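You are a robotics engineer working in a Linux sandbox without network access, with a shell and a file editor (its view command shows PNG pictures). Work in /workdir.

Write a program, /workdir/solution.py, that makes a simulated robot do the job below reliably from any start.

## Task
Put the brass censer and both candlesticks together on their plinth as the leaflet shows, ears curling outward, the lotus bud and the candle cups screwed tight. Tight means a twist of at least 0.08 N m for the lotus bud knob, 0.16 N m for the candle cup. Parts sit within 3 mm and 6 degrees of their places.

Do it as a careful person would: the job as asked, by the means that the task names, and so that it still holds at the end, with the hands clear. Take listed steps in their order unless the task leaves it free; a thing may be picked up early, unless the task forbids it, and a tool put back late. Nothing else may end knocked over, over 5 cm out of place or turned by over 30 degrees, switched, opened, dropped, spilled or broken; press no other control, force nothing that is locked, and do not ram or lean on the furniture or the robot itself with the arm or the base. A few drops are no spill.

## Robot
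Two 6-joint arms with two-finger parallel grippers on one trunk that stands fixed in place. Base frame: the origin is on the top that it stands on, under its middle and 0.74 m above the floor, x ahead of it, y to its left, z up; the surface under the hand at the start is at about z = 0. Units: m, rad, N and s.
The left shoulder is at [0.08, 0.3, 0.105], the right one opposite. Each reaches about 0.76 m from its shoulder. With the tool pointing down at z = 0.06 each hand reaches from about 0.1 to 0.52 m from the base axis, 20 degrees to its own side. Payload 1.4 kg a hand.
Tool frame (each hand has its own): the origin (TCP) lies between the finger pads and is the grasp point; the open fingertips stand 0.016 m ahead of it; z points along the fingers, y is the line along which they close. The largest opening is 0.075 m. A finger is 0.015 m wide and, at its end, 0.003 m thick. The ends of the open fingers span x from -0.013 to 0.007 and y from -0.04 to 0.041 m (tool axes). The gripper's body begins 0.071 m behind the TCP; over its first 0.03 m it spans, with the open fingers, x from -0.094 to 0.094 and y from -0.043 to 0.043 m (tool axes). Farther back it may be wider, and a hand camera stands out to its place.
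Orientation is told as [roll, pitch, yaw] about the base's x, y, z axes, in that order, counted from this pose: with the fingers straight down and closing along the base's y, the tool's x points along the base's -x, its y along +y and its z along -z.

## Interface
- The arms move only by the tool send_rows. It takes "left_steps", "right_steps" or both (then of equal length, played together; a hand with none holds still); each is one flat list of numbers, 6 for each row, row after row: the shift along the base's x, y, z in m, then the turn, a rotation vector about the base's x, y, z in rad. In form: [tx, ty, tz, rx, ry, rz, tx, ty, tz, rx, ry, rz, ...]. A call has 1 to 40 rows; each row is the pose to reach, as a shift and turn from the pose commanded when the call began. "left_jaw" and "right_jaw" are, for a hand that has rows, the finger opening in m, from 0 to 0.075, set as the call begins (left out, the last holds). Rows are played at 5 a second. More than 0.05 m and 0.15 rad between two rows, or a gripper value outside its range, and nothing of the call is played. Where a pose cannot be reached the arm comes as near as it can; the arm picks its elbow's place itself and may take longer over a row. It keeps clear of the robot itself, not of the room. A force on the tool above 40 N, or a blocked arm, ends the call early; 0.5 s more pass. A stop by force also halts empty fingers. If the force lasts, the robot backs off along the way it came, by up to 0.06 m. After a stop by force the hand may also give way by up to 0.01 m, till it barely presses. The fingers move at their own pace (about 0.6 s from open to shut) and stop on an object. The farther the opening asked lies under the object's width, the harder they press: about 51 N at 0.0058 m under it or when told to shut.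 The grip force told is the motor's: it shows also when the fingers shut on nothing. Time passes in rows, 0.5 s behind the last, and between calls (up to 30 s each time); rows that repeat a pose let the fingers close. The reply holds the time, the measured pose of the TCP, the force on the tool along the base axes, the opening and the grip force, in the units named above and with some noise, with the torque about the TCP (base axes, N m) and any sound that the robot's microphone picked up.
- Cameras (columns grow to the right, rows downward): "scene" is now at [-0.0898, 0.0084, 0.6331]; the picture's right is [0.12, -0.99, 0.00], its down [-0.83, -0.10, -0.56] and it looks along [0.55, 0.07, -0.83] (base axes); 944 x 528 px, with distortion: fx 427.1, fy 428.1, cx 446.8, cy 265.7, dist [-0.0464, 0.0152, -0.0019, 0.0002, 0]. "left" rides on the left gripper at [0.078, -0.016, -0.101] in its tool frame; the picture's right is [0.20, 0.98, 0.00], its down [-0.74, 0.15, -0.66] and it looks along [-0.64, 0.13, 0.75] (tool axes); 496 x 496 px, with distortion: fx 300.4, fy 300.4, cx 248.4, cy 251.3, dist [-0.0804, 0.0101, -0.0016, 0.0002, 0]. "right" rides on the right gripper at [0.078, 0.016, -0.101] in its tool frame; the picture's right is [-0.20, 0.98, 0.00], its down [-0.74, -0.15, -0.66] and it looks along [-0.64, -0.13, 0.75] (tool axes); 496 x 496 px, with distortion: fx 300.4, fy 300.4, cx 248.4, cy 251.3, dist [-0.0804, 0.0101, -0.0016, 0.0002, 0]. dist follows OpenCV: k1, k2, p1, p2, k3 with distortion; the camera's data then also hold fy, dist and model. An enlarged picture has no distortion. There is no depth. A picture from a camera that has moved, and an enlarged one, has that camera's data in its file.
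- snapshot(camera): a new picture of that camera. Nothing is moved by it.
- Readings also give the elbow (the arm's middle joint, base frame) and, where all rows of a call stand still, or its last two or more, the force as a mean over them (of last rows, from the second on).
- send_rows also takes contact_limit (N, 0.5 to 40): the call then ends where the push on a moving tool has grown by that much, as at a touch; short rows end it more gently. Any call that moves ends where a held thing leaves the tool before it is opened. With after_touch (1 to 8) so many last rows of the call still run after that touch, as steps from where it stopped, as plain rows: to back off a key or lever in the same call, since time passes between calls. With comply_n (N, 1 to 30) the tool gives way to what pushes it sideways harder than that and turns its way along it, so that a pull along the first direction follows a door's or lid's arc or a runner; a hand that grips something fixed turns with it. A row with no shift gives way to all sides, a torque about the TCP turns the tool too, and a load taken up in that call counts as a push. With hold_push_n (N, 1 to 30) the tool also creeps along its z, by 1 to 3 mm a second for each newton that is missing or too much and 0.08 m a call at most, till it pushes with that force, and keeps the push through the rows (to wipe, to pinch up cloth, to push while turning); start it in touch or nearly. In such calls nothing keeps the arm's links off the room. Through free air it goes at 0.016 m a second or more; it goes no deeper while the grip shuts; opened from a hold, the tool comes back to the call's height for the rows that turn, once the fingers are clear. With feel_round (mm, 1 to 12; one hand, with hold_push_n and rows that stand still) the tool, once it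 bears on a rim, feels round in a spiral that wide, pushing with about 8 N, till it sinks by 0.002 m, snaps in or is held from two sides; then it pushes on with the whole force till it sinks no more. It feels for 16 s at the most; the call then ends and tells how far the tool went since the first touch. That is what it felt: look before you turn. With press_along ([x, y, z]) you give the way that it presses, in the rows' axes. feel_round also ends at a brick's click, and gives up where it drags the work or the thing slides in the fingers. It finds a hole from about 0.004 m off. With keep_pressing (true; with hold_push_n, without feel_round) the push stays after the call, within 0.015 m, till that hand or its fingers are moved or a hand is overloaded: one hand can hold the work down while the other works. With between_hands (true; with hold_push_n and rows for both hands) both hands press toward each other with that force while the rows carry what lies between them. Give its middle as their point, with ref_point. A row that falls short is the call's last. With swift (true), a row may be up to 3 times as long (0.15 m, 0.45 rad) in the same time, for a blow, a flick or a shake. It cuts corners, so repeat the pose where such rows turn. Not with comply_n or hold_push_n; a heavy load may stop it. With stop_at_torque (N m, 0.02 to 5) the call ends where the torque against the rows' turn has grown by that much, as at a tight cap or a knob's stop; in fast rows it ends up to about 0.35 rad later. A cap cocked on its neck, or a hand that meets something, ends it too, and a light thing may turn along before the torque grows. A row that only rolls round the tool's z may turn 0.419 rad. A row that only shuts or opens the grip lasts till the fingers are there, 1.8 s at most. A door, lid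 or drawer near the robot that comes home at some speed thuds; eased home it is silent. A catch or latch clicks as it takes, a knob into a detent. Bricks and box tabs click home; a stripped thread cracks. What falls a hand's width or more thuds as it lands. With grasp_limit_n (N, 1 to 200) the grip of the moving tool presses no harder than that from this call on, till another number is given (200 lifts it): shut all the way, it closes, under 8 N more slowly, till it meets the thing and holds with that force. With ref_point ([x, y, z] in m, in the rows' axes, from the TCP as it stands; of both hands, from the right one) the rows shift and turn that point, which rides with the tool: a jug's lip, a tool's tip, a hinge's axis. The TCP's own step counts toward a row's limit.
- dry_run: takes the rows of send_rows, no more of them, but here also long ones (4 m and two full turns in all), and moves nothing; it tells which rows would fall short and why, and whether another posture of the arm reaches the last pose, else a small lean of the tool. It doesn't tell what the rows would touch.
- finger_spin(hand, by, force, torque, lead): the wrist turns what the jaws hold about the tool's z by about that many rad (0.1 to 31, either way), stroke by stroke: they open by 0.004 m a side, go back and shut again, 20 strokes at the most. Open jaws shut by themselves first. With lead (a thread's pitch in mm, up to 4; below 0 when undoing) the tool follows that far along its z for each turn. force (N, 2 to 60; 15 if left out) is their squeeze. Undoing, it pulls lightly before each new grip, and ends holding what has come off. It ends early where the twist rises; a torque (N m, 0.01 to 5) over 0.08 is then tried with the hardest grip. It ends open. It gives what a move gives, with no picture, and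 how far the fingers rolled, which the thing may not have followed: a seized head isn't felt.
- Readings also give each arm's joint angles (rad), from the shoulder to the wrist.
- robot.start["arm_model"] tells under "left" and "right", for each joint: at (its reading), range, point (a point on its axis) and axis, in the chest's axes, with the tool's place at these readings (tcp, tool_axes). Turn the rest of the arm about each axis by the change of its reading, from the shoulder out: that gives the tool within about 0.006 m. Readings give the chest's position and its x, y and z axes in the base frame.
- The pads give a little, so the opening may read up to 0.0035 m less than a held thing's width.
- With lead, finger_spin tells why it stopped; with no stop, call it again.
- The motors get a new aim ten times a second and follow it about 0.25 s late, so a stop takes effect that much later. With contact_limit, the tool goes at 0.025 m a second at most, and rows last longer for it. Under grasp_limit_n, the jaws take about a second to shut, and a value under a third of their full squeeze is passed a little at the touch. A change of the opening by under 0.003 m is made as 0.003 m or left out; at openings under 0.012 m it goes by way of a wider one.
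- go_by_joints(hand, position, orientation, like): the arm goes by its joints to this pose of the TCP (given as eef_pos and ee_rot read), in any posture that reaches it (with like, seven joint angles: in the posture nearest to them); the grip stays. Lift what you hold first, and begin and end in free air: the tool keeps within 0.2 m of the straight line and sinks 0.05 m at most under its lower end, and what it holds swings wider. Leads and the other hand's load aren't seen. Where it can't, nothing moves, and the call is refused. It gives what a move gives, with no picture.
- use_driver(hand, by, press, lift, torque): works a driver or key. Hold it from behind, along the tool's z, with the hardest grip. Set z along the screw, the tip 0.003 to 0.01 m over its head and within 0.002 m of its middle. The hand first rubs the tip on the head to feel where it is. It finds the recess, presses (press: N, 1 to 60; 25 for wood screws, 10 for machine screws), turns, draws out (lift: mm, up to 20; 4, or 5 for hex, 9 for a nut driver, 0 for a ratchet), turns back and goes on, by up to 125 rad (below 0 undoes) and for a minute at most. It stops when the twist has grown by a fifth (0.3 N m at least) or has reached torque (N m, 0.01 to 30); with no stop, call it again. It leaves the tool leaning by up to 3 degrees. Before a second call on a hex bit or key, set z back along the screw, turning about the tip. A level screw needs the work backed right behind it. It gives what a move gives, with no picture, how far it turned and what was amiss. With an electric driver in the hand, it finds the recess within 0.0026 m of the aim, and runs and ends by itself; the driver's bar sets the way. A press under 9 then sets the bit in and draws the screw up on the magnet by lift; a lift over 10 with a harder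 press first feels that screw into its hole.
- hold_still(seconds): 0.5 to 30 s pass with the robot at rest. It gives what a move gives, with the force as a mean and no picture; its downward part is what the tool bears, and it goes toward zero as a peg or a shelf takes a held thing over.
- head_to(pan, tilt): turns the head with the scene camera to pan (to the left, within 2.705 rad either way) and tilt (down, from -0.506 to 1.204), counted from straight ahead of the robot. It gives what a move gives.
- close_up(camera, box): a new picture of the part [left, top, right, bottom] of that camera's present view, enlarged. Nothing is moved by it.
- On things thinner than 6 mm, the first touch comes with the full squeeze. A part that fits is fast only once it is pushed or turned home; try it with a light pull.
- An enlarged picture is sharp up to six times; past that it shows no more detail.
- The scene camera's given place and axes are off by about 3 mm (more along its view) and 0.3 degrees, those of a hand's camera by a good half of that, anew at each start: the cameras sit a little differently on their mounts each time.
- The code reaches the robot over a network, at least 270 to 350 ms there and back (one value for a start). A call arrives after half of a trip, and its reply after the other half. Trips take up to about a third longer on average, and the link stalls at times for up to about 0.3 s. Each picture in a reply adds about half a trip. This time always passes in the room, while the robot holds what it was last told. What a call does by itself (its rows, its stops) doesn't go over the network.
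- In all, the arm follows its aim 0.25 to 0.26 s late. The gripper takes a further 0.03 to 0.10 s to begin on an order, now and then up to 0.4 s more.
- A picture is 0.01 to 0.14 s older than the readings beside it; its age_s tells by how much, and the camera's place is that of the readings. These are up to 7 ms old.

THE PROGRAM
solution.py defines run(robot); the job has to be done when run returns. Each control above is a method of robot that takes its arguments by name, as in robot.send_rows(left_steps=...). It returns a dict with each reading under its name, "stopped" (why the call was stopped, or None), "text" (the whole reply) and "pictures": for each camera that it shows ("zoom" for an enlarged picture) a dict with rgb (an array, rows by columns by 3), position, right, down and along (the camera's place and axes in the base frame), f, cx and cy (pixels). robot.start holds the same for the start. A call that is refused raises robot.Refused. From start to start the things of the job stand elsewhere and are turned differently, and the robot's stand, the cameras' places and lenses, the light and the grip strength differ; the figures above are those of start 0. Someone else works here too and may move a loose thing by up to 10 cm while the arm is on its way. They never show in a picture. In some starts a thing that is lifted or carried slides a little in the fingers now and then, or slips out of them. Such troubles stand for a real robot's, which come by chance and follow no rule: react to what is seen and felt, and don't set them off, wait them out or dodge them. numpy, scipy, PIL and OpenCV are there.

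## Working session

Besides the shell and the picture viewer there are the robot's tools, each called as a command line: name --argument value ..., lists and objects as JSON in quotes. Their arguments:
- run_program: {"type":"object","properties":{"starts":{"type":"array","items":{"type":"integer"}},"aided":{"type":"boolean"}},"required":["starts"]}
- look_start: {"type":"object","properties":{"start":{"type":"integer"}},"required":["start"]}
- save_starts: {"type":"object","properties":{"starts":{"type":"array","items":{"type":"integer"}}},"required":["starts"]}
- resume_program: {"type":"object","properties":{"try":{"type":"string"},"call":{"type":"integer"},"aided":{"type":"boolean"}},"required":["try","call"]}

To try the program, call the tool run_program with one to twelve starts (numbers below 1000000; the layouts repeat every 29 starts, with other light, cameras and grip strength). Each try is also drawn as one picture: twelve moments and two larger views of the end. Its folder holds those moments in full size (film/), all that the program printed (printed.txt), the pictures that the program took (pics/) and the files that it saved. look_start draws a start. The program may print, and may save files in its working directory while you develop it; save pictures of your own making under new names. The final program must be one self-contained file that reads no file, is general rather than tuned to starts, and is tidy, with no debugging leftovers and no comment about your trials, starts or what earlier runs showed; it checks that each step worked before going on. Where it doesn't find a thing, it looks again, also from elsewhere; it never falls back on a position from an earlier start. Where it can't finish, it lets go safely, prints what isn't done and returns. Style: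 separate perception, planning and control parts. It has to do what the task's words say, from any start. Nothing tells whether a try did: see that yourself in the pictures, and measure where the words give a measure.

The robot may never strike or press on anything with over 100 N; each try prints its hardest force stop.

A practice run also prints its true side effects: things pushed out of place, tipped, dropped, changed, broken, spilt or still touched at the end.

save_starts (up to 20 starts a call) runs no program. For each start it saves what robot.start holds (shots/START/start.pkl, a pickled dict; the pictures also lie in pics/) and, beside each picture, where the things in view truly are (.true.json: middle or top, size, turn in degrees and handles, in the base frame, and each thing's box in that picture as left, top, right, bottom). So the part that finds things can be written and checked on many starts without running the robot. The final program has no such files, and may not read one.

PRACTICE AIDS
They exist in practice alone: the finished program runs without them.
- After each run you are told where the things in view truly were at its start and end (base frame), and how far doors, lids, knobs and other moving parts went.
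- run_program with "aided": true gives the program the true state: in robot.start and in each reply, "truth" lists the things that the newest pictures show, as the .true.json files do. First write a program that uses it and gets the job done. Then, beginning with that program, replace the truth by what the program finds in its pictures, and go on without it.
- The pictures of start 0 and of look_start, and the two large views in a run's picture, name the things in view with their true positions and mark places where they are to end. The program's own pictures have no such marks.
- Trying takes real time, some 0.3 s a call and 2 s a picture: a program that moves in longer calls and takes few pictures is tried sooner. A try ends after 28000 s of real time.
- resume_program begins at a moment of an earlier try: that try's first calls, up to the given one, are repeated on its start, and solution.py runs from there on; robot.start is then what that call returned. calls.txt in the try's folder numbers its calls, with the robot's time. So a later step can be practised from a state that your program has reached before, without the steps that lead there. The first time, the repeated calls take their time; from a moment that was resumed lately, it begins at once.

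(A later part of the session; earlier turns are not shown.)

```bash
cd /workdir && cat src/75_hands.py
```

```text
# =============================================================================
# Control: taking, seating and screwing
# =============================================================================

class Hands:
    """The work at the parts. engaged tells which hands are at one, with the hold that each uses."""

    STAND_OFF = 0.12
    LIGHT_PRESS, FIRM_PRESS = 3.0, 16.0
    TAPS = np.array([(0, 0), (0, 0), (1.4, 0), (-1.4, 0), (0, 1.4), (0, -1.4)])

    def __init__(self, driver, scene, mover, lookout, planner):
        self.driver, self.scene, self.mover, self.lookout, self.planner = driver, scene, mover, lookout, planner
        self.engaged, self.free_height = {}, None

    def glide(self, side, pose, *arguments, **options):
        self.mover.check(side, self.driver.glide(side, pose, *arguments, **options))

    def approach(self, side, tool, jaw=None):
        """Takes a hand to a pose, and looks from a way off whether things still stand as known."""
        arm = self.driver.arms[side]
        route = self.mover.route(side, arm.solve(tool, 0.0, self.driver.payload[side]), jaw or 0.0)
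        far = np.flatnonzero(norm(arm.forward(route)[:, :3, 3] - tool[:3, 3]) > self.STAND_OFF)
        pause = min(far[-1] + 1, len(route) - 1) if len(far) else 0
        if pause:
            self.mover.follow(side, route[:pause], jaw and min(jaw, self.driver.width(side)))
        if self.lookout.review(side, tool[:3, 3]):
            raise Trouble("things have been moved")
        self.mover.follow(side, route[pause:], jaw)

    def enter(self, grasp, tool):
        """Brings the open fingers around a part from in front of it."""
        side = grasp.side
        if norm(apply(inverse(tool), self.driver.pose(side)[:3, 3])[:2]) > 5 * MM:
            self.glide(side, self.mover.backed_off(side, tool))
        self.engaged[side] = grasp.hold
        self.glide(side, tool @ shift(z=-12 * MM))
        self.glide(side, tool, 0.006)

    def check_width(self, side, hold, name):
        log("  shut", self.driver.width(side), self.driver.readings[side + "_gripper_force"])  #D
        if abs(self.driver.width(side) + MM - hold.width) > 4.5 * MM:
            raise Trouble(f"the fingers have not shut on the {name}")

    def shut_on(self, part, grasp):
        """Grips a measured part; returns the grip."""
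        side, tool = grasp.side, part.pose @ grasp.pose
        self.enter(grasp, tool)
        log("  at grasp", mm(difference(self.driver.pose(side), tool)))  #D
        pose = inverse(self.driver.pose(side)) @ part.pose
        self.mover.check(side, self.driver.set_jaw(side, 0.0))
        self.check_width(side, grasp.hold, part.shape.name)
        pose[1, 3] -= apply(pose, grasp.hold.point)[1]
        self.driver.load_point[side] = apply(pose, part.shape.centre)
        return Grip(side, part, grasp.hold, pose)

    def open_and_leave(self, side):
        """Takes all force off a part, opens the fingers, and backs off along them."""
        here, hold = self.driver.pose(side), self.engaged.pop(side)
        self.driver.trim[side] = np.zeros(6)
        self.driver.glide(side, here, learn=False, payload=0.0)
        self.driver.set_jaw(side, hold.opening)
        self.glide(side, self.mover.backed_off(side, here), learn=False)

    def get_clear(self):
        """Takes the hands away from the parts that they are at; a gripped part is lifted free."""
        for side in list(self.engaged):
            if self.mover.grip(side):
                here = self.driver.pose(side)
                del self.engaged[side]
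                self.glide(side, shift(z=max(self.free_height - here[2, 3], 0)) @ here, 0.006,
                           payload=self.scene.grip.part.shape.mass)
            else:
                self.open_and_leave(side)

    def take(self, move):
        """Picks a loose part up."""
        part, grasp, side = move.part, move.grasp, move.grasp.side
        self.mover.park(OTHER[side])
        with self.planner.trying(side, part.pose @ grasp.pose):
            self.approach(side, self.mover.backed_off(side, part.pose @ grasp.pose), grasp.hold.opening)
            self.lookout.locate(part)
            spot, tool = self.planner.source(part), part.pose @ grasp.pose
            if not np.isfinite(spot.costs(self.driver.arms[side], grasp.hold, tool[None], strict=0.2)[0]):
                raise Trouble(f"the {part.shape.name} needs another grasp")
            if not self.driver.can_reach(side, [tool, shift(z=spot.rise) @ tool]):
                raise Trouble(f"the {side} hand does not get at the {part.shape.name} this way")
            grip = self.shut_on(part, grasp)
            self.scene.forget(part)
            part.times_taken += 1
            self.scene.grip, self.free_height = grip, tool[2, 3] + spot.rise
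            self.glide(side, shift(z=spot.rise) @ tool, 0.008, payload=part.shape.mass)
            if spot.snug:
                self.shed_block(grip, spot, tool)
            del self.engaged[side]
        log("  lifted", mm(difference(self.driver.pose(side), shift(z=spot.rise) @ tool)), self.driver.width(side))  #D
        self.lookout.measure_grip()

    def shed_block(self, grip, spot, tool):
        """If the light block has come up with an ear, sets it down again and rocks the ear out of it."""
        side, mouth = grip.side, standing(*spot.pose[:2, 3], EAR_POST.high[2] / 2, yaw_of(spot.pose))
        for rocking in 3 * DEG, 6 * DEG, None:
            if not self.lookout.block_hangs(grip):
                return
            self.glide(side, tool, 0.006, learn=False)
            if rocking:
                heights = np.arange(0, 0.024, 0.0008)
                angles = rocking * np.sin(heights / 0.0008 * np.pi / 3)
                lifts = np.array([shift(z=height) for height in heights])
                poses = lifts @ mouth @ turn(0, angles) @ turn(1, angles / 2) @ inverse(mouth) @ tool
                arm = self.driver.arms[side]
                self.mover.check(side, self.driver.trace(side, poses[arm.margin(arm.solve(poses)) > 0]))
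                self.glide(side, shift(z=spot.rise) @ tool, 0.008)
        grip.part.pose = spot.pose
        self.scene.fill(Seat(EAR), grip.part)
        raise Trouble("the ear sticks in its block")

    def hand_over(self, handover):
        """Passes the gripped part to the other hand."""
        giver, taking, part = self.scene.grip.side, handover.taking, self.scene.grip.part
        self.mover.park(taking.side)
        self.mover.travel(giver, self.driver.arms[giver].solve(handover.tool))
        self.lookout.measure_grip()
        before = self.driver.arms[taking.side].solve(part.pose @ taking.pose @ shift(z=-BACK_OFF))
        self.mover.travel(taking.side, before, taking.hold.opening)
        probe = self.lookout.sight_offered(taking.side)
        grip = self.shut_on(probe, taking)
        self.engaged[giver], grip.part = self.scene.grip.hold, part
        self.scene.grip = grip
        del self.engaged[taking.side]
        self.glide(taking.side, self.driver.pose(taking.side), learn=False, payload=part.shape.mass)
        self.open_and_leave(giver)
        self.lookout.measure_grip()

    def put(self, seat, spin, sweep):
        """Brings the gripped part to a seat, lowers it home, and lets it go."""
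        grip, side = self.scene.grip, self.scene.grip.side
        arm = self.driver.arms[side]

        def tool(height, aside=(0, 0)):
            return seat.raised(height) @ shift(*aside) @ turn(2, spin) @ inverse(grip.pose)

        arrivals = np.array([tool(seat.entry + height) for height in (26 * MM, 20 * MM, 14 * MM, HOVER)])
        self.mover.park(OTHER[side])
        q = arm.solve(arrivals)
        roomy = (arm.margin(q) > JOINT_MARGIN) & (self.mover.gaps(side, np.nan_to_num(q)) > LEAST_GAP)
        self.approach(side, arrivals[np.argmax(roomy) if roomy.any() else -1])
        if seat.base:
            ways = [tool(seat.entry + 3 * MM), tool(0), tool(0) @ shift(z=-BACK_OFF)]
            ways += [seat.pose @ turn(2, spin - share * sweep) @ inverse(grip.pose) for share in (0.5, 1) if seat.twist]
            self.lookout.watch(seat, Body(seat.shape, ways[0] @ grip.pose), side, ways)
        self.lookout.measure_grip(seat if seat.base else None)
        if not np.isfinite(self.planner.target(seat).costs(arm, grip.hold, tool(0)[None], strict=0.2)[0]):
            raise Trouble(f"the {seat.shape.name} has shifted in the fingers")
        self.engaged[side], self.free_height = grip.hold, tool(seat.entry + HOVER)[2, 3]
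        for aside in self.TAPS * seat.play:
            if seat.base:
                self.line_up(seat, functools.partial(tool, aside=aside))
            if self.lower(seat, functools.partial(tool, aside=aside)):
                break
            self.glide(side, tool(seat.entry + 5 * MM), 0.006, learn=False, payload=seat.shape.mass)
        else:
            raise Trouble(f"the {seat.shape.name} does not go into its seat")
        grip.part.pose = self.driver.pose(side) @ grip.pose
        self.scene.fill(seat, grip.part)
        seat.tight = False
        if seat.twist:
            self.turn(seat, Grasp(side, grip.hold, inverse(grip.pose)), spin, spin - sweep, self.LIGHT_PRESS)
        self.open_and_leave(side)
        if seat.base:
            self.lookout.inspect(seat)
        else:
            self.lookout.locate(grip.part)

    def line_up(self, seat, tool):
        """Holds the gripped part just over its seat, until the pictures show it in line."""
        grip, side = self.scene.grip, self.scene.grip.side

        def miss():
            return difference(self.driver.pose(side) @ grip.pose, tool(seat.entry) @ grip.pose)

        self.glide(side, tool(seat.entry + 6 * MM), 0.004)
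        for _ in range(4):
            for height in (4 * MM, 2.5 * MM, 2.5 * MM, 2.5 * MM, 2.5 * MM):
                if miss()[2] < 4.5 * MM and norm(miss()[:2]) < 0.75 * seat.play:
                    break
                self.glide(side, tool(seat.entry + height), 0.004)
                log("   settle", mm(miss()))  #D
            self.lookout.measure_grip(seat)
            log("  miss", mm(miss()), self.driver.width(side))  #D
            if norm(miss()[:2]) < seat.play and norm(miss()[3:]) < 1.5 * DEG:
                return

    def lower(self, seat, tool):
        """Lowers the gripped part. Returns whether it went home, or onto its thread."""
        grip, side = self.scene.grip, self.scene.grip.side

        def height():
            return (self.driver.pose(side) @ grip.pose)[2, 3] - seat.pose[2, 3]

        for stage in np.arange(seat.entry - 7 * MM, 5 * MM, -30 * MM):
            self.glide(side, tool(stage), 0.003 if stage > seat.entry - 0.01 else 0.006, learn=False)
            log("  down", round(stage / MM), mm(difference(self.driver.pose(side), tool(stage))))  #D
            if height() > stage + 4.5 * MM:
                return False
        self.glide(side, tool(seat.thread - 2 * MM), 0.004, learn=False, payload=-0.1, late=True)
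        log("  home", mm(difference(self.driver.pose(side), tool(seat.thread))), self.driver.readings[side + "_wrist_force"])  #D
        if not seat.base or seat.entry > 20 * MM:
            return not seat.base or -5 * MM < height() < 3.2 * MM
        self.lookout.measure_grip(seat)
        log("  depth", (np.array(seat.error(grip.part)) / [MM, MM, DEG]).round(1), round(lean_of(grip.part.pose) / DEG, 1))  #D
        corners = apply(inverse(seat.pose) @ grip.part.pose, seat.shape.corners[seat.shape.corners[:, 2] == 0])
        return height() < seat.thread + 1.1 * MM if seat.thread else corners[:, 2].max() < seat.entry - 2 * MM

    def stroke_poses(self, seat, grasp, azimuths):
        return seat.raised(seat.error(seat.part)[1]) @ turn(2, azimuths) @ grasp.pose

    def turn(self, seat, grasp, begin, end, press, limit=None):
        """Shuts on a screwed part and turns it clockwise, pressing down.

        With a limit (N m) the turn ends where the twist reaches it. Returns whether it did.
        """
        side, load = grasp.side, -press / GRAVITY
        self.driver.load_point[side] = apply(inverse(grasp.pose), grasp.hold.point)
        start = self.stroke_poses(seat, grasp, np.full(6, begin))
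        loads = np.interp(range(6), (2, 5), (self.driver.payload[side], load))
        self.mover.check(side, self.driver.trace(side, start, loads, jaw=0.0))
        self.check_width(side, grasp.hold, seat.shape.name)
        azimuths = np.linspace(begin, end, int((begin - end) / (0.05 if limit else 0.125)) + 2)[1:]
        stopped = self.driver.trace(side, self.stroke_poses(seat, grasp, azimuths), stop_at_torque=limit or 0.7)
        local = inverse(seat.pose) @ self.driver.pose(side) @ inverse(grasp.pose)
        log("  turn", press, limit, round(begin / DEG), round(end / DEG), round(wrap(yaw_of(local) - end) / DEG), (local[:3, 3] / MM).round(1), round(lean_of(local) / DEG, 1), stopped, self.driver.readings[side + "_wrist_force"], self.driver.readings[side + "_moment"], self.driver.width(side))  #D
        turned = wrap(begin - yaw_of(local))
        sunk = min(max(turned, 0) / (2 * np.pi) * PITCH, max(seat.error(seat.part)[1], 0))
        seat.part.pose = seat.part.pose @ shift(z=-sunk)
        if stopped and not (limit and "torque" in stopped):
            self.mover.check(side, stopped)
        return bool(stopped) and turned < 25 * DEG

    def come_round(self, seat, stroke, azimuth):
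        """Lets a screwed part go, and takes the open hand around it to an azimuth."""
        grasp, side = stroke.grasp, stroke.grasp.side
        middle = (stroke.begin + stroke.end) / 2
        now = middle + wrap(yaw_of(inverse(seat.pose) @ self.driver.pose(side) @ inverse(grasp.pose)) - middle)
        if self.driver.payload[side]:
            loads = np.linspace(self.driver.payload[side], 0, 3)[1:]
            self.mover.check(side, self.driver.trace(side, self.stroke_poses(seat, grasp, np.full(2, now)), loads))
        azimuths = np.r_[[now] * 3, np.linspace(now, azimuth, int(abs(azimuth - now) / 0.13) + 2)[1:], azimuth]
        self.mover.check(side, self.driver.trace(side, self.stroke_poses(seat, grasp, azimuths), jaw=grasp.hold.opening))

    @contextlib.contextmanager
    def around(self, seat, press, longest):
        """Keeps open fingers around a screwed part for a while; gives the stroke that they are to make."""
        stroke = self.planner.stroke(seat, press, longest)
        if stroke is None:
            raise Trouble(f"no hand can turn the {seat.shape.name}")
        grasp, side = stroke.grasp, stroke.grasp.side
        log("STROKE", side, press, round(np.arccos(-grasp.pose[2, 2]) / DEG), (np.array([stroke.entry, stroke.begin, stroke.end]) / DEG).round(), round(stroke.cost, 1))  #D
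        self.mover.park(OTHER[side])
        tools = self.stroke_poses(seat, grasp, np.r_[stroke.entry, np.linspace(stroke.begin, stroke.end, 4)])
        with self.planner.trying(side, tools[0]):
            self.approach(side, self.mover.backed_off(side, tools[0]), grasp.hold.opening)
            self.lookout.watch(seat, seat.part, side, tools)
            self.lookout.inspect(seat)
            self.enter(grasp, self.stroke_poses(seat, grasp, stroke.entry))
            yield stroke
            self.come_round(seat, stroke, stroke.entry)
            self.open_and_leave(side)

    def run_down(self, seat):
        """Screws a part down lightly, until it is seen to sit on its base."""
        with self.around(seat, self.LIGHT_PRESS, 10) as stroke:
            each, idle = (stroke.begin - stroke.end) / (2 * np.pi) * PITCH, 0
            while (height := seat.error(seat.part)[1]) > 0.5 * MM and idle < 2:
                count = int(min(6, np.ceil(height / each)))
                for _ in range(count):
                    self.come_round(seat, stroke, stroke.begin)
                    self.turn(seat, stroke.grasp, stroke.begin, stroke.end, self.LIGHT_PRESS * (1 + idle))
                self.come_round(seat, stroke, stroke.entry)
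                self.lookout.inspect(seat)
                idle += height - seat.error(seat.part)[1] < 0.3 * count * each
        if height > seat.thread - MM:
            self.scene.fill(Seat(seat.shape), seat.part)
        if height > 1.5 * MM:
            raise Trouble(f"the {seat.shape.name} does not screw down")

    def tighten(self, seat):
        """Screws a part home, pressing so that what it sits on bears the twist, until that is felt twice."""
        if seat.error(seat.part)[1] > 0.8 * MM:
            self.run_down(seat)
        felt = 0
        with self.around(seat, self.FIRM_PRESS, 5) as stroke:
            for _ in range(12):
                self.come_round(seat, stroke, stroke.begin)
                held = self.turn(seat, stroke.grasp, stroke.begin, stroke.end, self.FIRM_PRESS, 1.3 * seat.twist)
                felt = felt + 1 if held else max(felt - 0.5, 0)
                if felt >= 2:
                    self.come_round(seat, stroke, stroke.begin)
                    self.turn(seat, stroke.grasp, stroke.begin, stroke.end, self.FIRM_PRESS, 2.2 * seat.twist)
                    break
        self.lookout.inspect(seat)
        seat.tight = felt >= 2 and seat.error(seat.part)[1] < 1.2 * MM
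        if not seat.tight:
            raise Trouble(f"the {seat.shape.name} is not felt to be tight")
```

```bash
cd /workdir && cat src/23_scene.py src/56_planner.py src/80_job.py
```

```text
# =============================================================================
# Models: the state of the work
# =============================================================================

class Body:
    """A shape at a pose, with the covariance of that pose; for a body in a hand, of its pose in that hand."""

    hand = None

    def __init__(self, shape, pose, doubt=None):
        self.shape, self.pose, self.doubt = shape, pose, doubt
        self.shown = self.count = self.support = self.evidence = 0.0

    @property
    def middle(self):
        return apply(self.pose, self.shape.middle)

    @property
    def box(self):
        return apply(self.pose, self.shape.box)


class Seat:
    """A place for a part: on the part in a base seat, or with no base on the table.

    entry is how far the part goes into or onto its base, the last of it by a thread, if any.
    twist (N m) is how tight it is screwed.
    """

    def __init__(self, shape, base=None, offset=np.eye(4), entry=0.0, thread=0.0, twist=0.0):
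        self.shape, self.base, self.offset, self.entry = shape, base, offset, entry
        self.thread, self.twist = thread, twist
        self.part, self.tight = None, False

    @property
    def pose(self):
        return self.raised(0.0)

    def raised(self, height):
        return (self.base.part.pose if self.base else np.eye(4)) @ shift(z=height) @ self.offset

    @property
    def play(self):
        """How far off a part may be and still go in."""
        return 1.4 * MM if self.base and self.base.shape is PLINTH else 0.8 * MM

    @property
    def done(self):
        return self.part is not None and (self.tight or not self.twist)

    def rests_on(self, other):
        return self is other or (self.base is not None and self.base.rests_on(other))

    def error(self, part):
        """How far a part is from this seat: sideways, in height, and in angle."""
        local = inverse(self.pose) @ part.pose
        period = self.shape.period
        yaw = abs((yaw_of(local) + period / 2) % period - period / 2) if period else 0.0
        return norm(local[:2, 3]), local[2, 3], max(lean_of(local), yaw)

    def takes(self, part):
        """Whether a part sits here; a screwed one may still be at the start of its thread."""
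        aside, height, angle = self.error(part)
        upright = lean_of(part.pose) < (2.2 if self.base.shape is PLINTH else 5) * DEG
        return aside < 5 * MM and -3 * MM < height < 2.2 * MM + self.thread and angle < 6 * DEG and upright


def leaflet_steps(plinth):
    """The seats of the finished set, in the steps that the leaflet shows."""
    feet = [Seat(FOOT, plinth, shift(sign * RING_OFFSET, 0, PLINTH_TOP), 5 * MM) for sign in (-1, 1)]
    stand = Seat(STAND, plinth, shift(z=PLINTH_TOP), 5 * MM)
    bowl = Seat(BOWL, stand, shift(z=45 * MM), 10 * MM)
    lid = Seat(LID, bowl, shift(z=68 * MM), 7 * MM)
    knob = Seat(KNOB, lid, shift(z=35 * MM), 8 * MM, 6.2 * MM, 0.08)
    ears = [Seat(EAR, bowl, turn(2, side) @ shift(SOCKET_OFFSET, 0, 29.5 * MM), 22 * MM) for side in (0, np.pi)]
    on_rods = [[Seat(shape, foot, shift(z=height * MM), FOOT.high[2] - height * MM, *screw) for foot in feet]
               for shape, height, *screw in ((STEM, 35.7), (PAN, 85.7), (NECK, 101.7), (CUP, 139.7, 4.2 * MM, 0.16))]
    return [[stand], feet, [bowl], [lid], [knob], ears] + on_rods


class Grip:
    """A part in one hand: the hold that it is gripped by, and its pose in the tool's frame.

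    anchor is that pose as it was best measured since the part last slid, and anchored_by how well.
    """

    anchor, anchored_by = None, 0

    def __init__(self, side, part, hold, pose):
        self.side, self.part, self.hold, self.pose = side, part, hold, pose


class Scene:
    """What is known of the things on the table."""

    def __init__(self):
        self.plinth = Seat(PLINTH)
        self.steps = leaflet_steps(self.plinth)
        self.seats = sum(self.steps, [])
        self.loose, self.fixtures, self.grip = [], [], None
        self.table = None

    def note_table(self):
        """Takes the area between the things found and the robot's stand as sure to be table."""
        points = [body.middle[:2] for body in self.things()] + [(0, 0.3), (0, -0.3)]
        self.table = ConvexHull(points).equations

    def parts(self):
        """All parts that are known, wherever they are."""
        return self.loose + [seat.part for seat in self.seats if seat.part] + ([self.grip.part] if self.grip else [])

    def things(self, without=()):
        """Everything known that stands on the table."""
        bodies = self.loose + self.fixtures + [seat.part for seat in [self.plinth] + self.seats if seat.part]
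        return [body for body in bodies if body not in without]

    def shortage(self, shape):
        return sum(seat.shape is shape for seat in self.seats) - sum(part.shape is shape for part in self.parts())

    def missing(self):
        return [shape for shape in PARTS if self.shortage(shape) > 0]

    def floor(self):
        """How high a hand has to stay for parts whose places are not known."""
        return max((shape.high[2] for shape in self.missing()), default=0.0)

    def pending(self):
        """The unfinished seats of the first unfinished step."""
        steps = ([seat for seat in step if not seat.done] for step in self.steps)
        return next((step for step in steps if step), [])

    def stack(self, base):
        """The parts in a seat and on top of it."""
        return [seat.part for seat in [self.plinth] + self.seats if seat.part and seat.rests_on(base)]

    def carry(self, seat, change):
        """Moves a seat's part by a change in the base frame, with the censer or candlestick that it belongs to."""
        root = seat
        while root.base not in (None, self.plinth):
            root = root.base
        for part in self.stack(root):
            part.pose = nudge(part.pose, difference(change @ part.pose, part.pose))

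    def fill(self, seat, part):
        """Notes that a part sits in a seat."""
        self.forget(part)
        if seat.base is None:
            self.loose.append(part)
            return
        local = inverse(seat.pose) @ part.pose
        play = local[:2, 3] * (seat.base is self.plinth)
        seat.part, part.pose = part, seat.pose @ standing(*play, max(local[2, 3], 0) * (seat.twist > 0), yaw_of(local))

    def forget(self, part):
        """Notes that a part, and all that sat on it, is no longer where it was."""
        self.loose = [body for body in self.loose if body is not part]
        if self.grip and self.grip.part is part:
            self.grip = None
        for base in [seat for seat in self.seats if seat.part is part]:
            for seat in self.seats:
                if seat.rests_on(base):
                    seat.part = None


# =============================================================================
# Planning: the next move
# =============================================================================

def parked(arm):
    """Joint angles with the hand out to its side, above all parts."""
    heading = 1.3 * arm.sign
    return arm.backward(tool_pose([*arm.base[:2] + 0.34 * turn(2, heading)[:2, 0], 0.27], heading, 0.7))


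def best_lookout(arm, lens, mount, eye, places, weights, scene, rng):
    """The raised posture in which the head (at eye) and the hand's camera see the most weight of places.

    Returns that weight, the posture, and the middle of what the head sees.
    """
    q = rng.uniform([-2.2, -1.2, 0.8, 0, 0.3, -1.9], [2.2, 0.9, 2.9, 1.45, 2.8, 1.9], (6000, 6))
    tools = arm.forward(q)
    q = q[(abs(tools[:, 2, 3] - scene.floor() - 0.1) < 0.06) & (tools[:, 2, 2] < -0.5) & (tools[:, 0, 3] > 0)][:400]
    q = q[clearance(arm, q, WIDE_OPEN, scene.things(), floor=scene.floor()) > 0.025][:150]
    lens, choices = copy.copy(lens), [(0.0, parked(arm), places[weights.argmax()])]
    for angles in q:
        frames = arm.true_frames(angles)
        bodies, lens.pose = robot_bodies(arm.side, frames, WIDE_OPEN), frames[6] @ mount
        by_head = weights * ~hidden(eye, places, bodies, 8 * MM)
        seen = np.maximum(0.7 * by_head, weights * well_seen(lens, places, bodies[3:])).sum()
        choices.append((seen, angles, np.average(places, 0, by_head + 1e-9)))
    return max(choices, key=lambda choice: choice[0])


def best_watch(arm, lens, mount, width, subjects, things, rival, busy, floor, rng):
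    """The posture in which an idle hand's camera best shows some bodies; None if none does.

    It is to look level, and across the sight of the other hand's camera at rival. busy has the
    other arm's bodies in each posture that it is to take; the first is the one to see past.
    """
    point = subjects[0].pose[:3, 3]
    q = rng.uniform([-1.5, -1.0, 0.6, -0.6, 0.3, -1.9], [2.4, 1.3, 2.8, 1.45, 2.8, 1.9], (40000, 6))
    tools = arm.forward(q)
    local, sights = apply(inverse(tools @ mount), point), point - apply(tools, mount[:3, 3])
    merits = (norm(np.cross(unit(sights), unit(point - rival))) * norm(unit(sights)[:, :2])
              / (1 + (norm(sights) / 0.45) ** 4))
    merits *= ((norm(local[:, :2]) < 0.6 * local[:, 2]) & (norm(tools[:, :2, 3] - point[:2]) > 0.13)
               & (tools[:, 2, 3] > 0.1) & (tools[:, 2, 2] < -0.3) & (tools[:, 0, 3] > 0.05))
    kept = np.argsort(-merits * rng.uniform(0.3, 1, len(q)))[:400]
    kept = kept[merits[kept] > 0]
    kept = kept[clearance(arm, q[kept], width, things + subjects + sum(busy, []), floor=floor) > 0.034][:40]
    choices = [(0.03, None)]
    for index in kept:
        frames = arm.true_frames(q[index])
        view = lens.zoomed(frames[6] @ mount, point, 0.16)
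        others = subjects + things + busy[0] + robot_bodies(arm.side, frames, width)[:3]
        outlines = [Outline(view, body, [other for other in others if other is not body], 120) for body in subjects]
        shares = [min(1.0, 1.4 * len(outline) / outline.whole) for outline in outlines]
        choices.append((merits[index] * shares[0] * shares[1] ** 0.5, q[index]))
    return max(choices, key=lambda choice: choice[0])[1]


class Move:
    """A part is taken with a grasp, to go to a seat; with no seat, to lie better."""

    def __init__(self, part, grasp, seat, cost=0.0):
        self.part, self.grasp, self.seat, self.cost, self.tries = part, grasp, seat, cost, 0


class Planner:
    """Chooses which part goes next, with which hand and grasp, and by what way."""

    EASY, HARD, DETOUR = 7.0, 13.0, 3.0

    def __init__(self, arms, scene, rng):
        self.arms, self.scene, self.rng, self.shunned = arms, scene, rng, []

    @contextlib.contextmanager
    def trying(self, side, tool):
        """Shuns a hand's tool pose from now on if there is trouble with it."""
        self.shunned.append((side, tool))
        yield
        self.shunned.pop()

    def spot(self, shape, pose, rise, without=(), **details):
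        others = {OTHER[side]: robot_bodies(side, arm.frames(parked(arm)), WIDE_OPEN)
                  for side, arm in self.arms.items()}
        return Spot(shape, pose, rise, self.scene.things(without), others, shunned=self.shunned, **details)

    def source(self, part, strict=1.0):
        spot = self.spot(part.shape, part.pose, 35 * MM, [part], part=part, strict=strict)
        spot.rise = max([spot.rise] + [body.box[:, 2].max() - part.pose[2, 3] + HOVER for body in spot.brushed])
        return spot

    def target(self, seat, without=()):
        return self.spot(seat.shape, seat.pose, seat.entry + HOVER, without, seat=seat)

    def blocks(self, part, seat):
        """Whether a loose part is in the way of what goes into a seat."""
        poses = np.array([seat.raised(height) for height in np.linspace(0, seat.entry + HOVER, 4)])
        return gaps_between([(poses, seat.shape.clusters[0], 0.0)], [part]).min() < 2 * MM

    def next_move(self, seats):
        """The first move toward filling one of the seats, which all take the same shape."""
        parts = [part for part in self.scene.loose if part.shape is seats[0].shape]
        for part in self.scene.loose:
            if blocked := [seat for seat in seats if self.blocks(part, seat)]:
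                parts, seats = [part], [seat for seat in blocked if seat.shape is part.shape]
        if not parts:
            raise Trouble(f"no {seats[0].shape.name} is to be seen")
        sources, target = [self.source(part) for part in parts], functools.cache(self.target)
        pairs = [(source, target(seat, (source.part,) * int(norm(source.pose[:2, 3] - seat.pose[:2, 3]) < 0.16)))
                 for source in sources for seat in seats]
        direct = {pair: direct_grasp(self.arms, *pair) for pair in pairs}
        cost = {(a, b): direct[a, b].cost if direct[a, b] else 20 + 5 * norm(a.pose[:3, 3] - b.pose[:3, 3])
                for a, b in pairs}

        def with_twin(pair):
            return 1.001 * cost[pair] + sum(cost[a, b] for a, b in pairs if a is not pair[0] and b.seat is not pair[1].seat)

        moves = []
        for source, target in sorted(pairs, key=with_twin):
            grasp = direct[source, target]
            moves.append(grasp and Move(source.part, grasp, target.seat, grasp.cost))
            if not grasp or grasp.cost > self.EASY:
                moves.append(self.by_relay(source, target))
                if not moves[-1] or moves[-1].cost > self.HARD:
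                    moves.append(self.by_handover(source, target))
            if (move := cheapest(moves)) and move.cost < self.HARD:
                return move
        move = cheapest(moves + [self.out_of_a_corner(part, seats) for part in parts])
        if not move:
            raise Trouble(f"no hand can get at the {parts[0].shape.name}")
        return move

    def out_of_a_corner(self, part, seats):
        """A move that only sees to getting hold of a part, however narrowly."""
        source = self.source(part, 0.35)
        grasps = [grasp for arm in self.arms.values() for grasp in source.grasps(arm)]
        seat = min(seats, key=lambda seat: norm(seat.pose[:2, 3] - part.pose[:2, 3]), default=None)
        return cheapest([Move(part, grasp, seat, grasp.cost + self.HARD * (1 + part.times_taken) + self.rng.random())
                         for grasp in grasps])

    def by_relay(self, source, target):
        """A move to a place on the table where the part stands and can be gripped anew."""
        if source.shape is EAR:
            return None
        users = [[arm for arm in self.arms.values() if np.isfinite(spot.table(arm)).any()] for spot in (source, target)]
        best = None
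        for place in self.free_places(source.part, users)[:10] if all(users) else ():
            for rest in source.shape.turned(np.eye(4), 60 * DEG):
                seat = Seat(source.shape, offset=shift(*place) @ rest)
                first = direct_grasp(self.arms, source, self.target(seat, [source.part]))
                second = first and direct_grasp(self.arms, self.spot(source.shape, seat.pose, 35 * MM, [source.part]),
                                                target)
                if second:
                    best = cheapest([best, Move(source.part, first, seat, first.cost + second.cost + self.DETOUR)])
            if best and best.cost < self.EASY + self.DETOUR:
                break
        return best

    def by_handover(self, source, target):
        """A move that passes the part from hand to hand, once if that will do."""
        things = self.scene.things([source.part])
        for way in self.pass_once, self.pass_twice:
            if handover := cheapest([way(source.grasps(arm), target, things) for arm in self.arms.values()]):
                return Move(source.part, handover.giving, target.seat, handover.cost + self.DETOUR)
        return None

    def handover(self, grip, seat):
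        """The next handover that the gripped part needs to reach a seat; None if none helps."""
        case = [Grasp(grip.side, grip.hold, inverse(grip.pose))], self.target(seat), self.scene.things()
        return self.pass_once(*case) or self.pass_twice(*case)

    def pass_once(self, givings, target, things):
        """The best handover from one of a hand's grasps to one that serves at the target."""
        takings = target.grasps(self.arms[OTHER[givings[0].side]]) if givings else []
        return cheapest(handovers(self.arms, givings, takings, things, self.rng))

    def pass_twice(self, givings, target, things):
        """The best handover after which the part can be handed back in a grasp that serves at the target."""
        takings = target.grasps(self.arms[givings[0].side]) if givings else []
        if not takings:
            return None
        between = [taking for _, taking, _ in roomy_pairs(givings, free_grasps(target.shape, OTHER[givings[0].side]), self.rng)]
        onward = handovers(self.arms, list(dict.fromkeys(between)), takings, things, self.rng)
        between = [Grasp(back.giving.side, back.giving.hold, back.giving.pose, back.cost) for back in onward]
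        return cheapest(handovers(self.arms, givings, between, things, self.rng))

    def free_places(self, part, users):
        """Places on the table with room for a part, well apart; first those handy to an arm of each group."""
        places = level_grid((0.05, 0.52), (-0.7, 0.7), 0.02, 0.0).reshape(-1, 3)
        places = places[(places[:, :2] @ self.scene.table[:, :2].T + self.scene.table[:, 2]).max(1) < 0]
        room = np.min([body.shape.distance(apply(inverse(body.pose), places + 0.015 * UP))
                       for body in self.scene.things([part]) + [POST_BODY]], 0) - part.shape.high[0]
        costs = (0.03 / np.maximum(room, MM)) ** 2
        for arms in users:
            costs += np.min([((norm(places[:, :2] - arm.base[:2]) - 0.35) / 0.15) ** 4 for arm in arms], 0)
        chosen = []
        for index in np.argsort(costs):
            if room[index] > 0.012 and all(norm(places[index] - other) > 0.05 for other in chosen):
                chosen.append(places[index])
        return chosen

    def place_to_rest(self, grip):
        """A seat on the table where the gripped part can be left."""
        shape, arm = grip.part.shape, self.arms[grip.side]
        places = self.free_places(grip.part, [[arm], [arm], [self.arms[OTHER[grip.side]]]])[:12]
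        lowest = sorted(shape.rests, key=lambda rest: apply(rest, shape.centre)[2])[:2]
        for rest, place in itertools.product(lowest + [np.eye(4)] if shape is EAR else [np.eye(4)] + lowest, places):
            for pose in self.rng.permutation(shape.turned(rest, 30 * DEG)):
                seat = Seat(shape, offset=shift(*place) @ pose)
                room = gaps_between([(seat.pose[None], shape.clusters[0], 0.0)], self.scene.things())[0]
                if room > 0.01 and self.target(seat).spin_for(arm, grip):
                    return seat
        raise Trouble(f"there is no place to set the {shape.name} down")

    def stroke(self, seat, press, longest):
        spot = self.spot(seat.shape, seat.pose, 0.0, [seat.part])
        return cheapest([best_stroke(arm, spot, press, longest) for arm in self.arms.values()])


# =============================================================================
# The job
# =============================================================================

class Job:
    """Works through the leaflet's steps, always from what the scene is seen to be."""

    TRIES_FOR_A_STEP = 24
    TRIES_WITH_A_GRIP = 7

    def __init__(self, robot):
        rng = np.random.default_rng(0)
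        self.driver, self.scene = Driver(robot), Scene()
        self.mover = Mover(self.driver, self.scene, rng)
        self.lookout = Lookout(self.driver, self.scene, self.mover, rng)
        self.planner = Planner(self.driver.arms, self.scene, rng)
        self.hands = Hands(self.driver, self.scene, self.mover, self.lookout, self.planner)
        self.move, self.sought = None, []

    def assemble(self):
        tries, troubles = collections.Counter(), 0
        while seats := self.scene.pending() or self.final_check():
            tries[seats[0].shape] += 1
            try:
                if troubles:
                    self.recover(troubles)
                self.advance(seats)
                troubles = 0
            except (Trouble, np.linalg.LinAlgError) as trouble:
                log("TROUBLE", trouble)  #D
                troubles += 1
                if tries[seats[0].shape] > self.TRIES_FOR_A_STEP:
                    raise Trouble(str(trouble)) from trouble
            if tries[seats[0].shape] > 2 * self.TRIES_FOR_A_STEP:
                raise Trouble(f"the {seats[0].shape.name} cannot be brought to its seat")
            checkpoint(self)  #D

    def advance(self, seats):
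        """Does the next piece of work toward finishing the seats of one step."""
        if self.scene.grip:
            return self.deliver(self.scene.grip, self.move)
        missing = self.scene.missing()
        if missing and (missing != self.sought or seats[0].shape in missing):
            self.lookout.search()
            self.sought = self.scene.missing()
            if self.scene.pending() != seats:
                return None
        for seat in seats:
            if seat.part:
                return self.hands.tighten(seat)
        self.move = self.planner.next_move(seats)
        log("MOVE", self.move.part.shape.name, self.move.part.pose[:3, 3].round(3), self.move.grasp.side, self.move.part.shape.holds.index(self.move.grasp.hold), round(np.arccos(-self.move.grasp.pose[2, 2]) / DEG), round(self.move.grasp.cost, 1), self.move.seat and (bool(self.move.seat.base), self.move.seat.pose[:3, 3].round(3)))  #D
        return self.hands.take(self.move)

    def deliver(self, grip, move):
        """Brings the gripped part to its seat, by way of the other hand if need be; else sets it down."""
        move.tries += 1
        arm, seat = self.driver.arms[grip.side], move.seat
        if seat and (seat.base is None or seat.base.part) and move.tries <= self.TRIES_WITH_A_GRIP:
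            if spin := self.planner.target(seat).spin_for(arm, grip):
                return self.hands.put(seat, *spin)
            if handover := self.planner.handover(grip, seat):
                log("HANDOVER", round(handover.cost, 1), grip.part.shape.holds.index(handover.taking.hold), handover.tool[:3, 3].round(3))  #D
                return self.hands.hand_over(handover)
        return self.set_down(grip)

    def set_down(self, grip):
        seat = self.planner.place_to_rest(grip)
        log("SET DOWN", seat.pose[:3, 3].round(3))  #D
        self.hands.put(seat, *self.planner.target(seat).spin_for(self.driver.arms[grip.side], grip))

    def recover(self, troubles):
        """Gets the hands clear after trouble; if it lasts, looks at everything anew."""
        self.hands.get_clear()
        if troubles > 1:
            if not self.scene.grip:
                for side in SIDES:
                    self.mover.rise(side)
                    self.mover.park(side)
            self.lookout.check_plinth()
            for direction in self.lookout.HEAD_SEARCH:
                self.lookout.scan(self.driver.turn_head(*direction))

    def final_check(self):
        """Parks the arms and looks the set over. Returns the seats that need more work."""
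        with contextlib.suppress(Trouble):
            self.hands.get_clear()
            for side in SIDES:
                self.mover.park(side)
            self.lookout.scan(self.lookout.face(self.scene.plinth.part.middle, 150) or self.driver.snapshot("scene"))
        return self.scene.pending()

    def let_go(self):
        """Leaves whatever is held on the table, and parks the arms."""
        with contextlib.suppress(Trouble):
            self.hands.get_clear()
        for _ in range(3):
            with contextlib.suppress(Trouble):
                if self.scene.grip:
                    self.set_down(self.scene.grip)
        for side in SIDES:
            with contextlib.suppress(Trouble):
                self.hands.get_clear()
                self.mover.park(side)

    def undone(self):
        return [f"{seat.shape.name} not {'tight' if seat.part else 'in place'}" for seat in self.scene.seats if not seat.done]


def run(robot):
    robot = Recorder(robot)  #D
    job = Job(robot)
    try:
        job.lookout.survey()
        after_survey(job)  #D
        job.assemble()
        print("The censer and both candlesticks are assembled on the plinth.")
    except Trouble as trouble:
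        job.let_go()
        print(f"Stopped: {trouble}. Not done: {', '.join(job.undone())}.")
    log("END", job.undone(), "cpu", time.process_time())  #D
```

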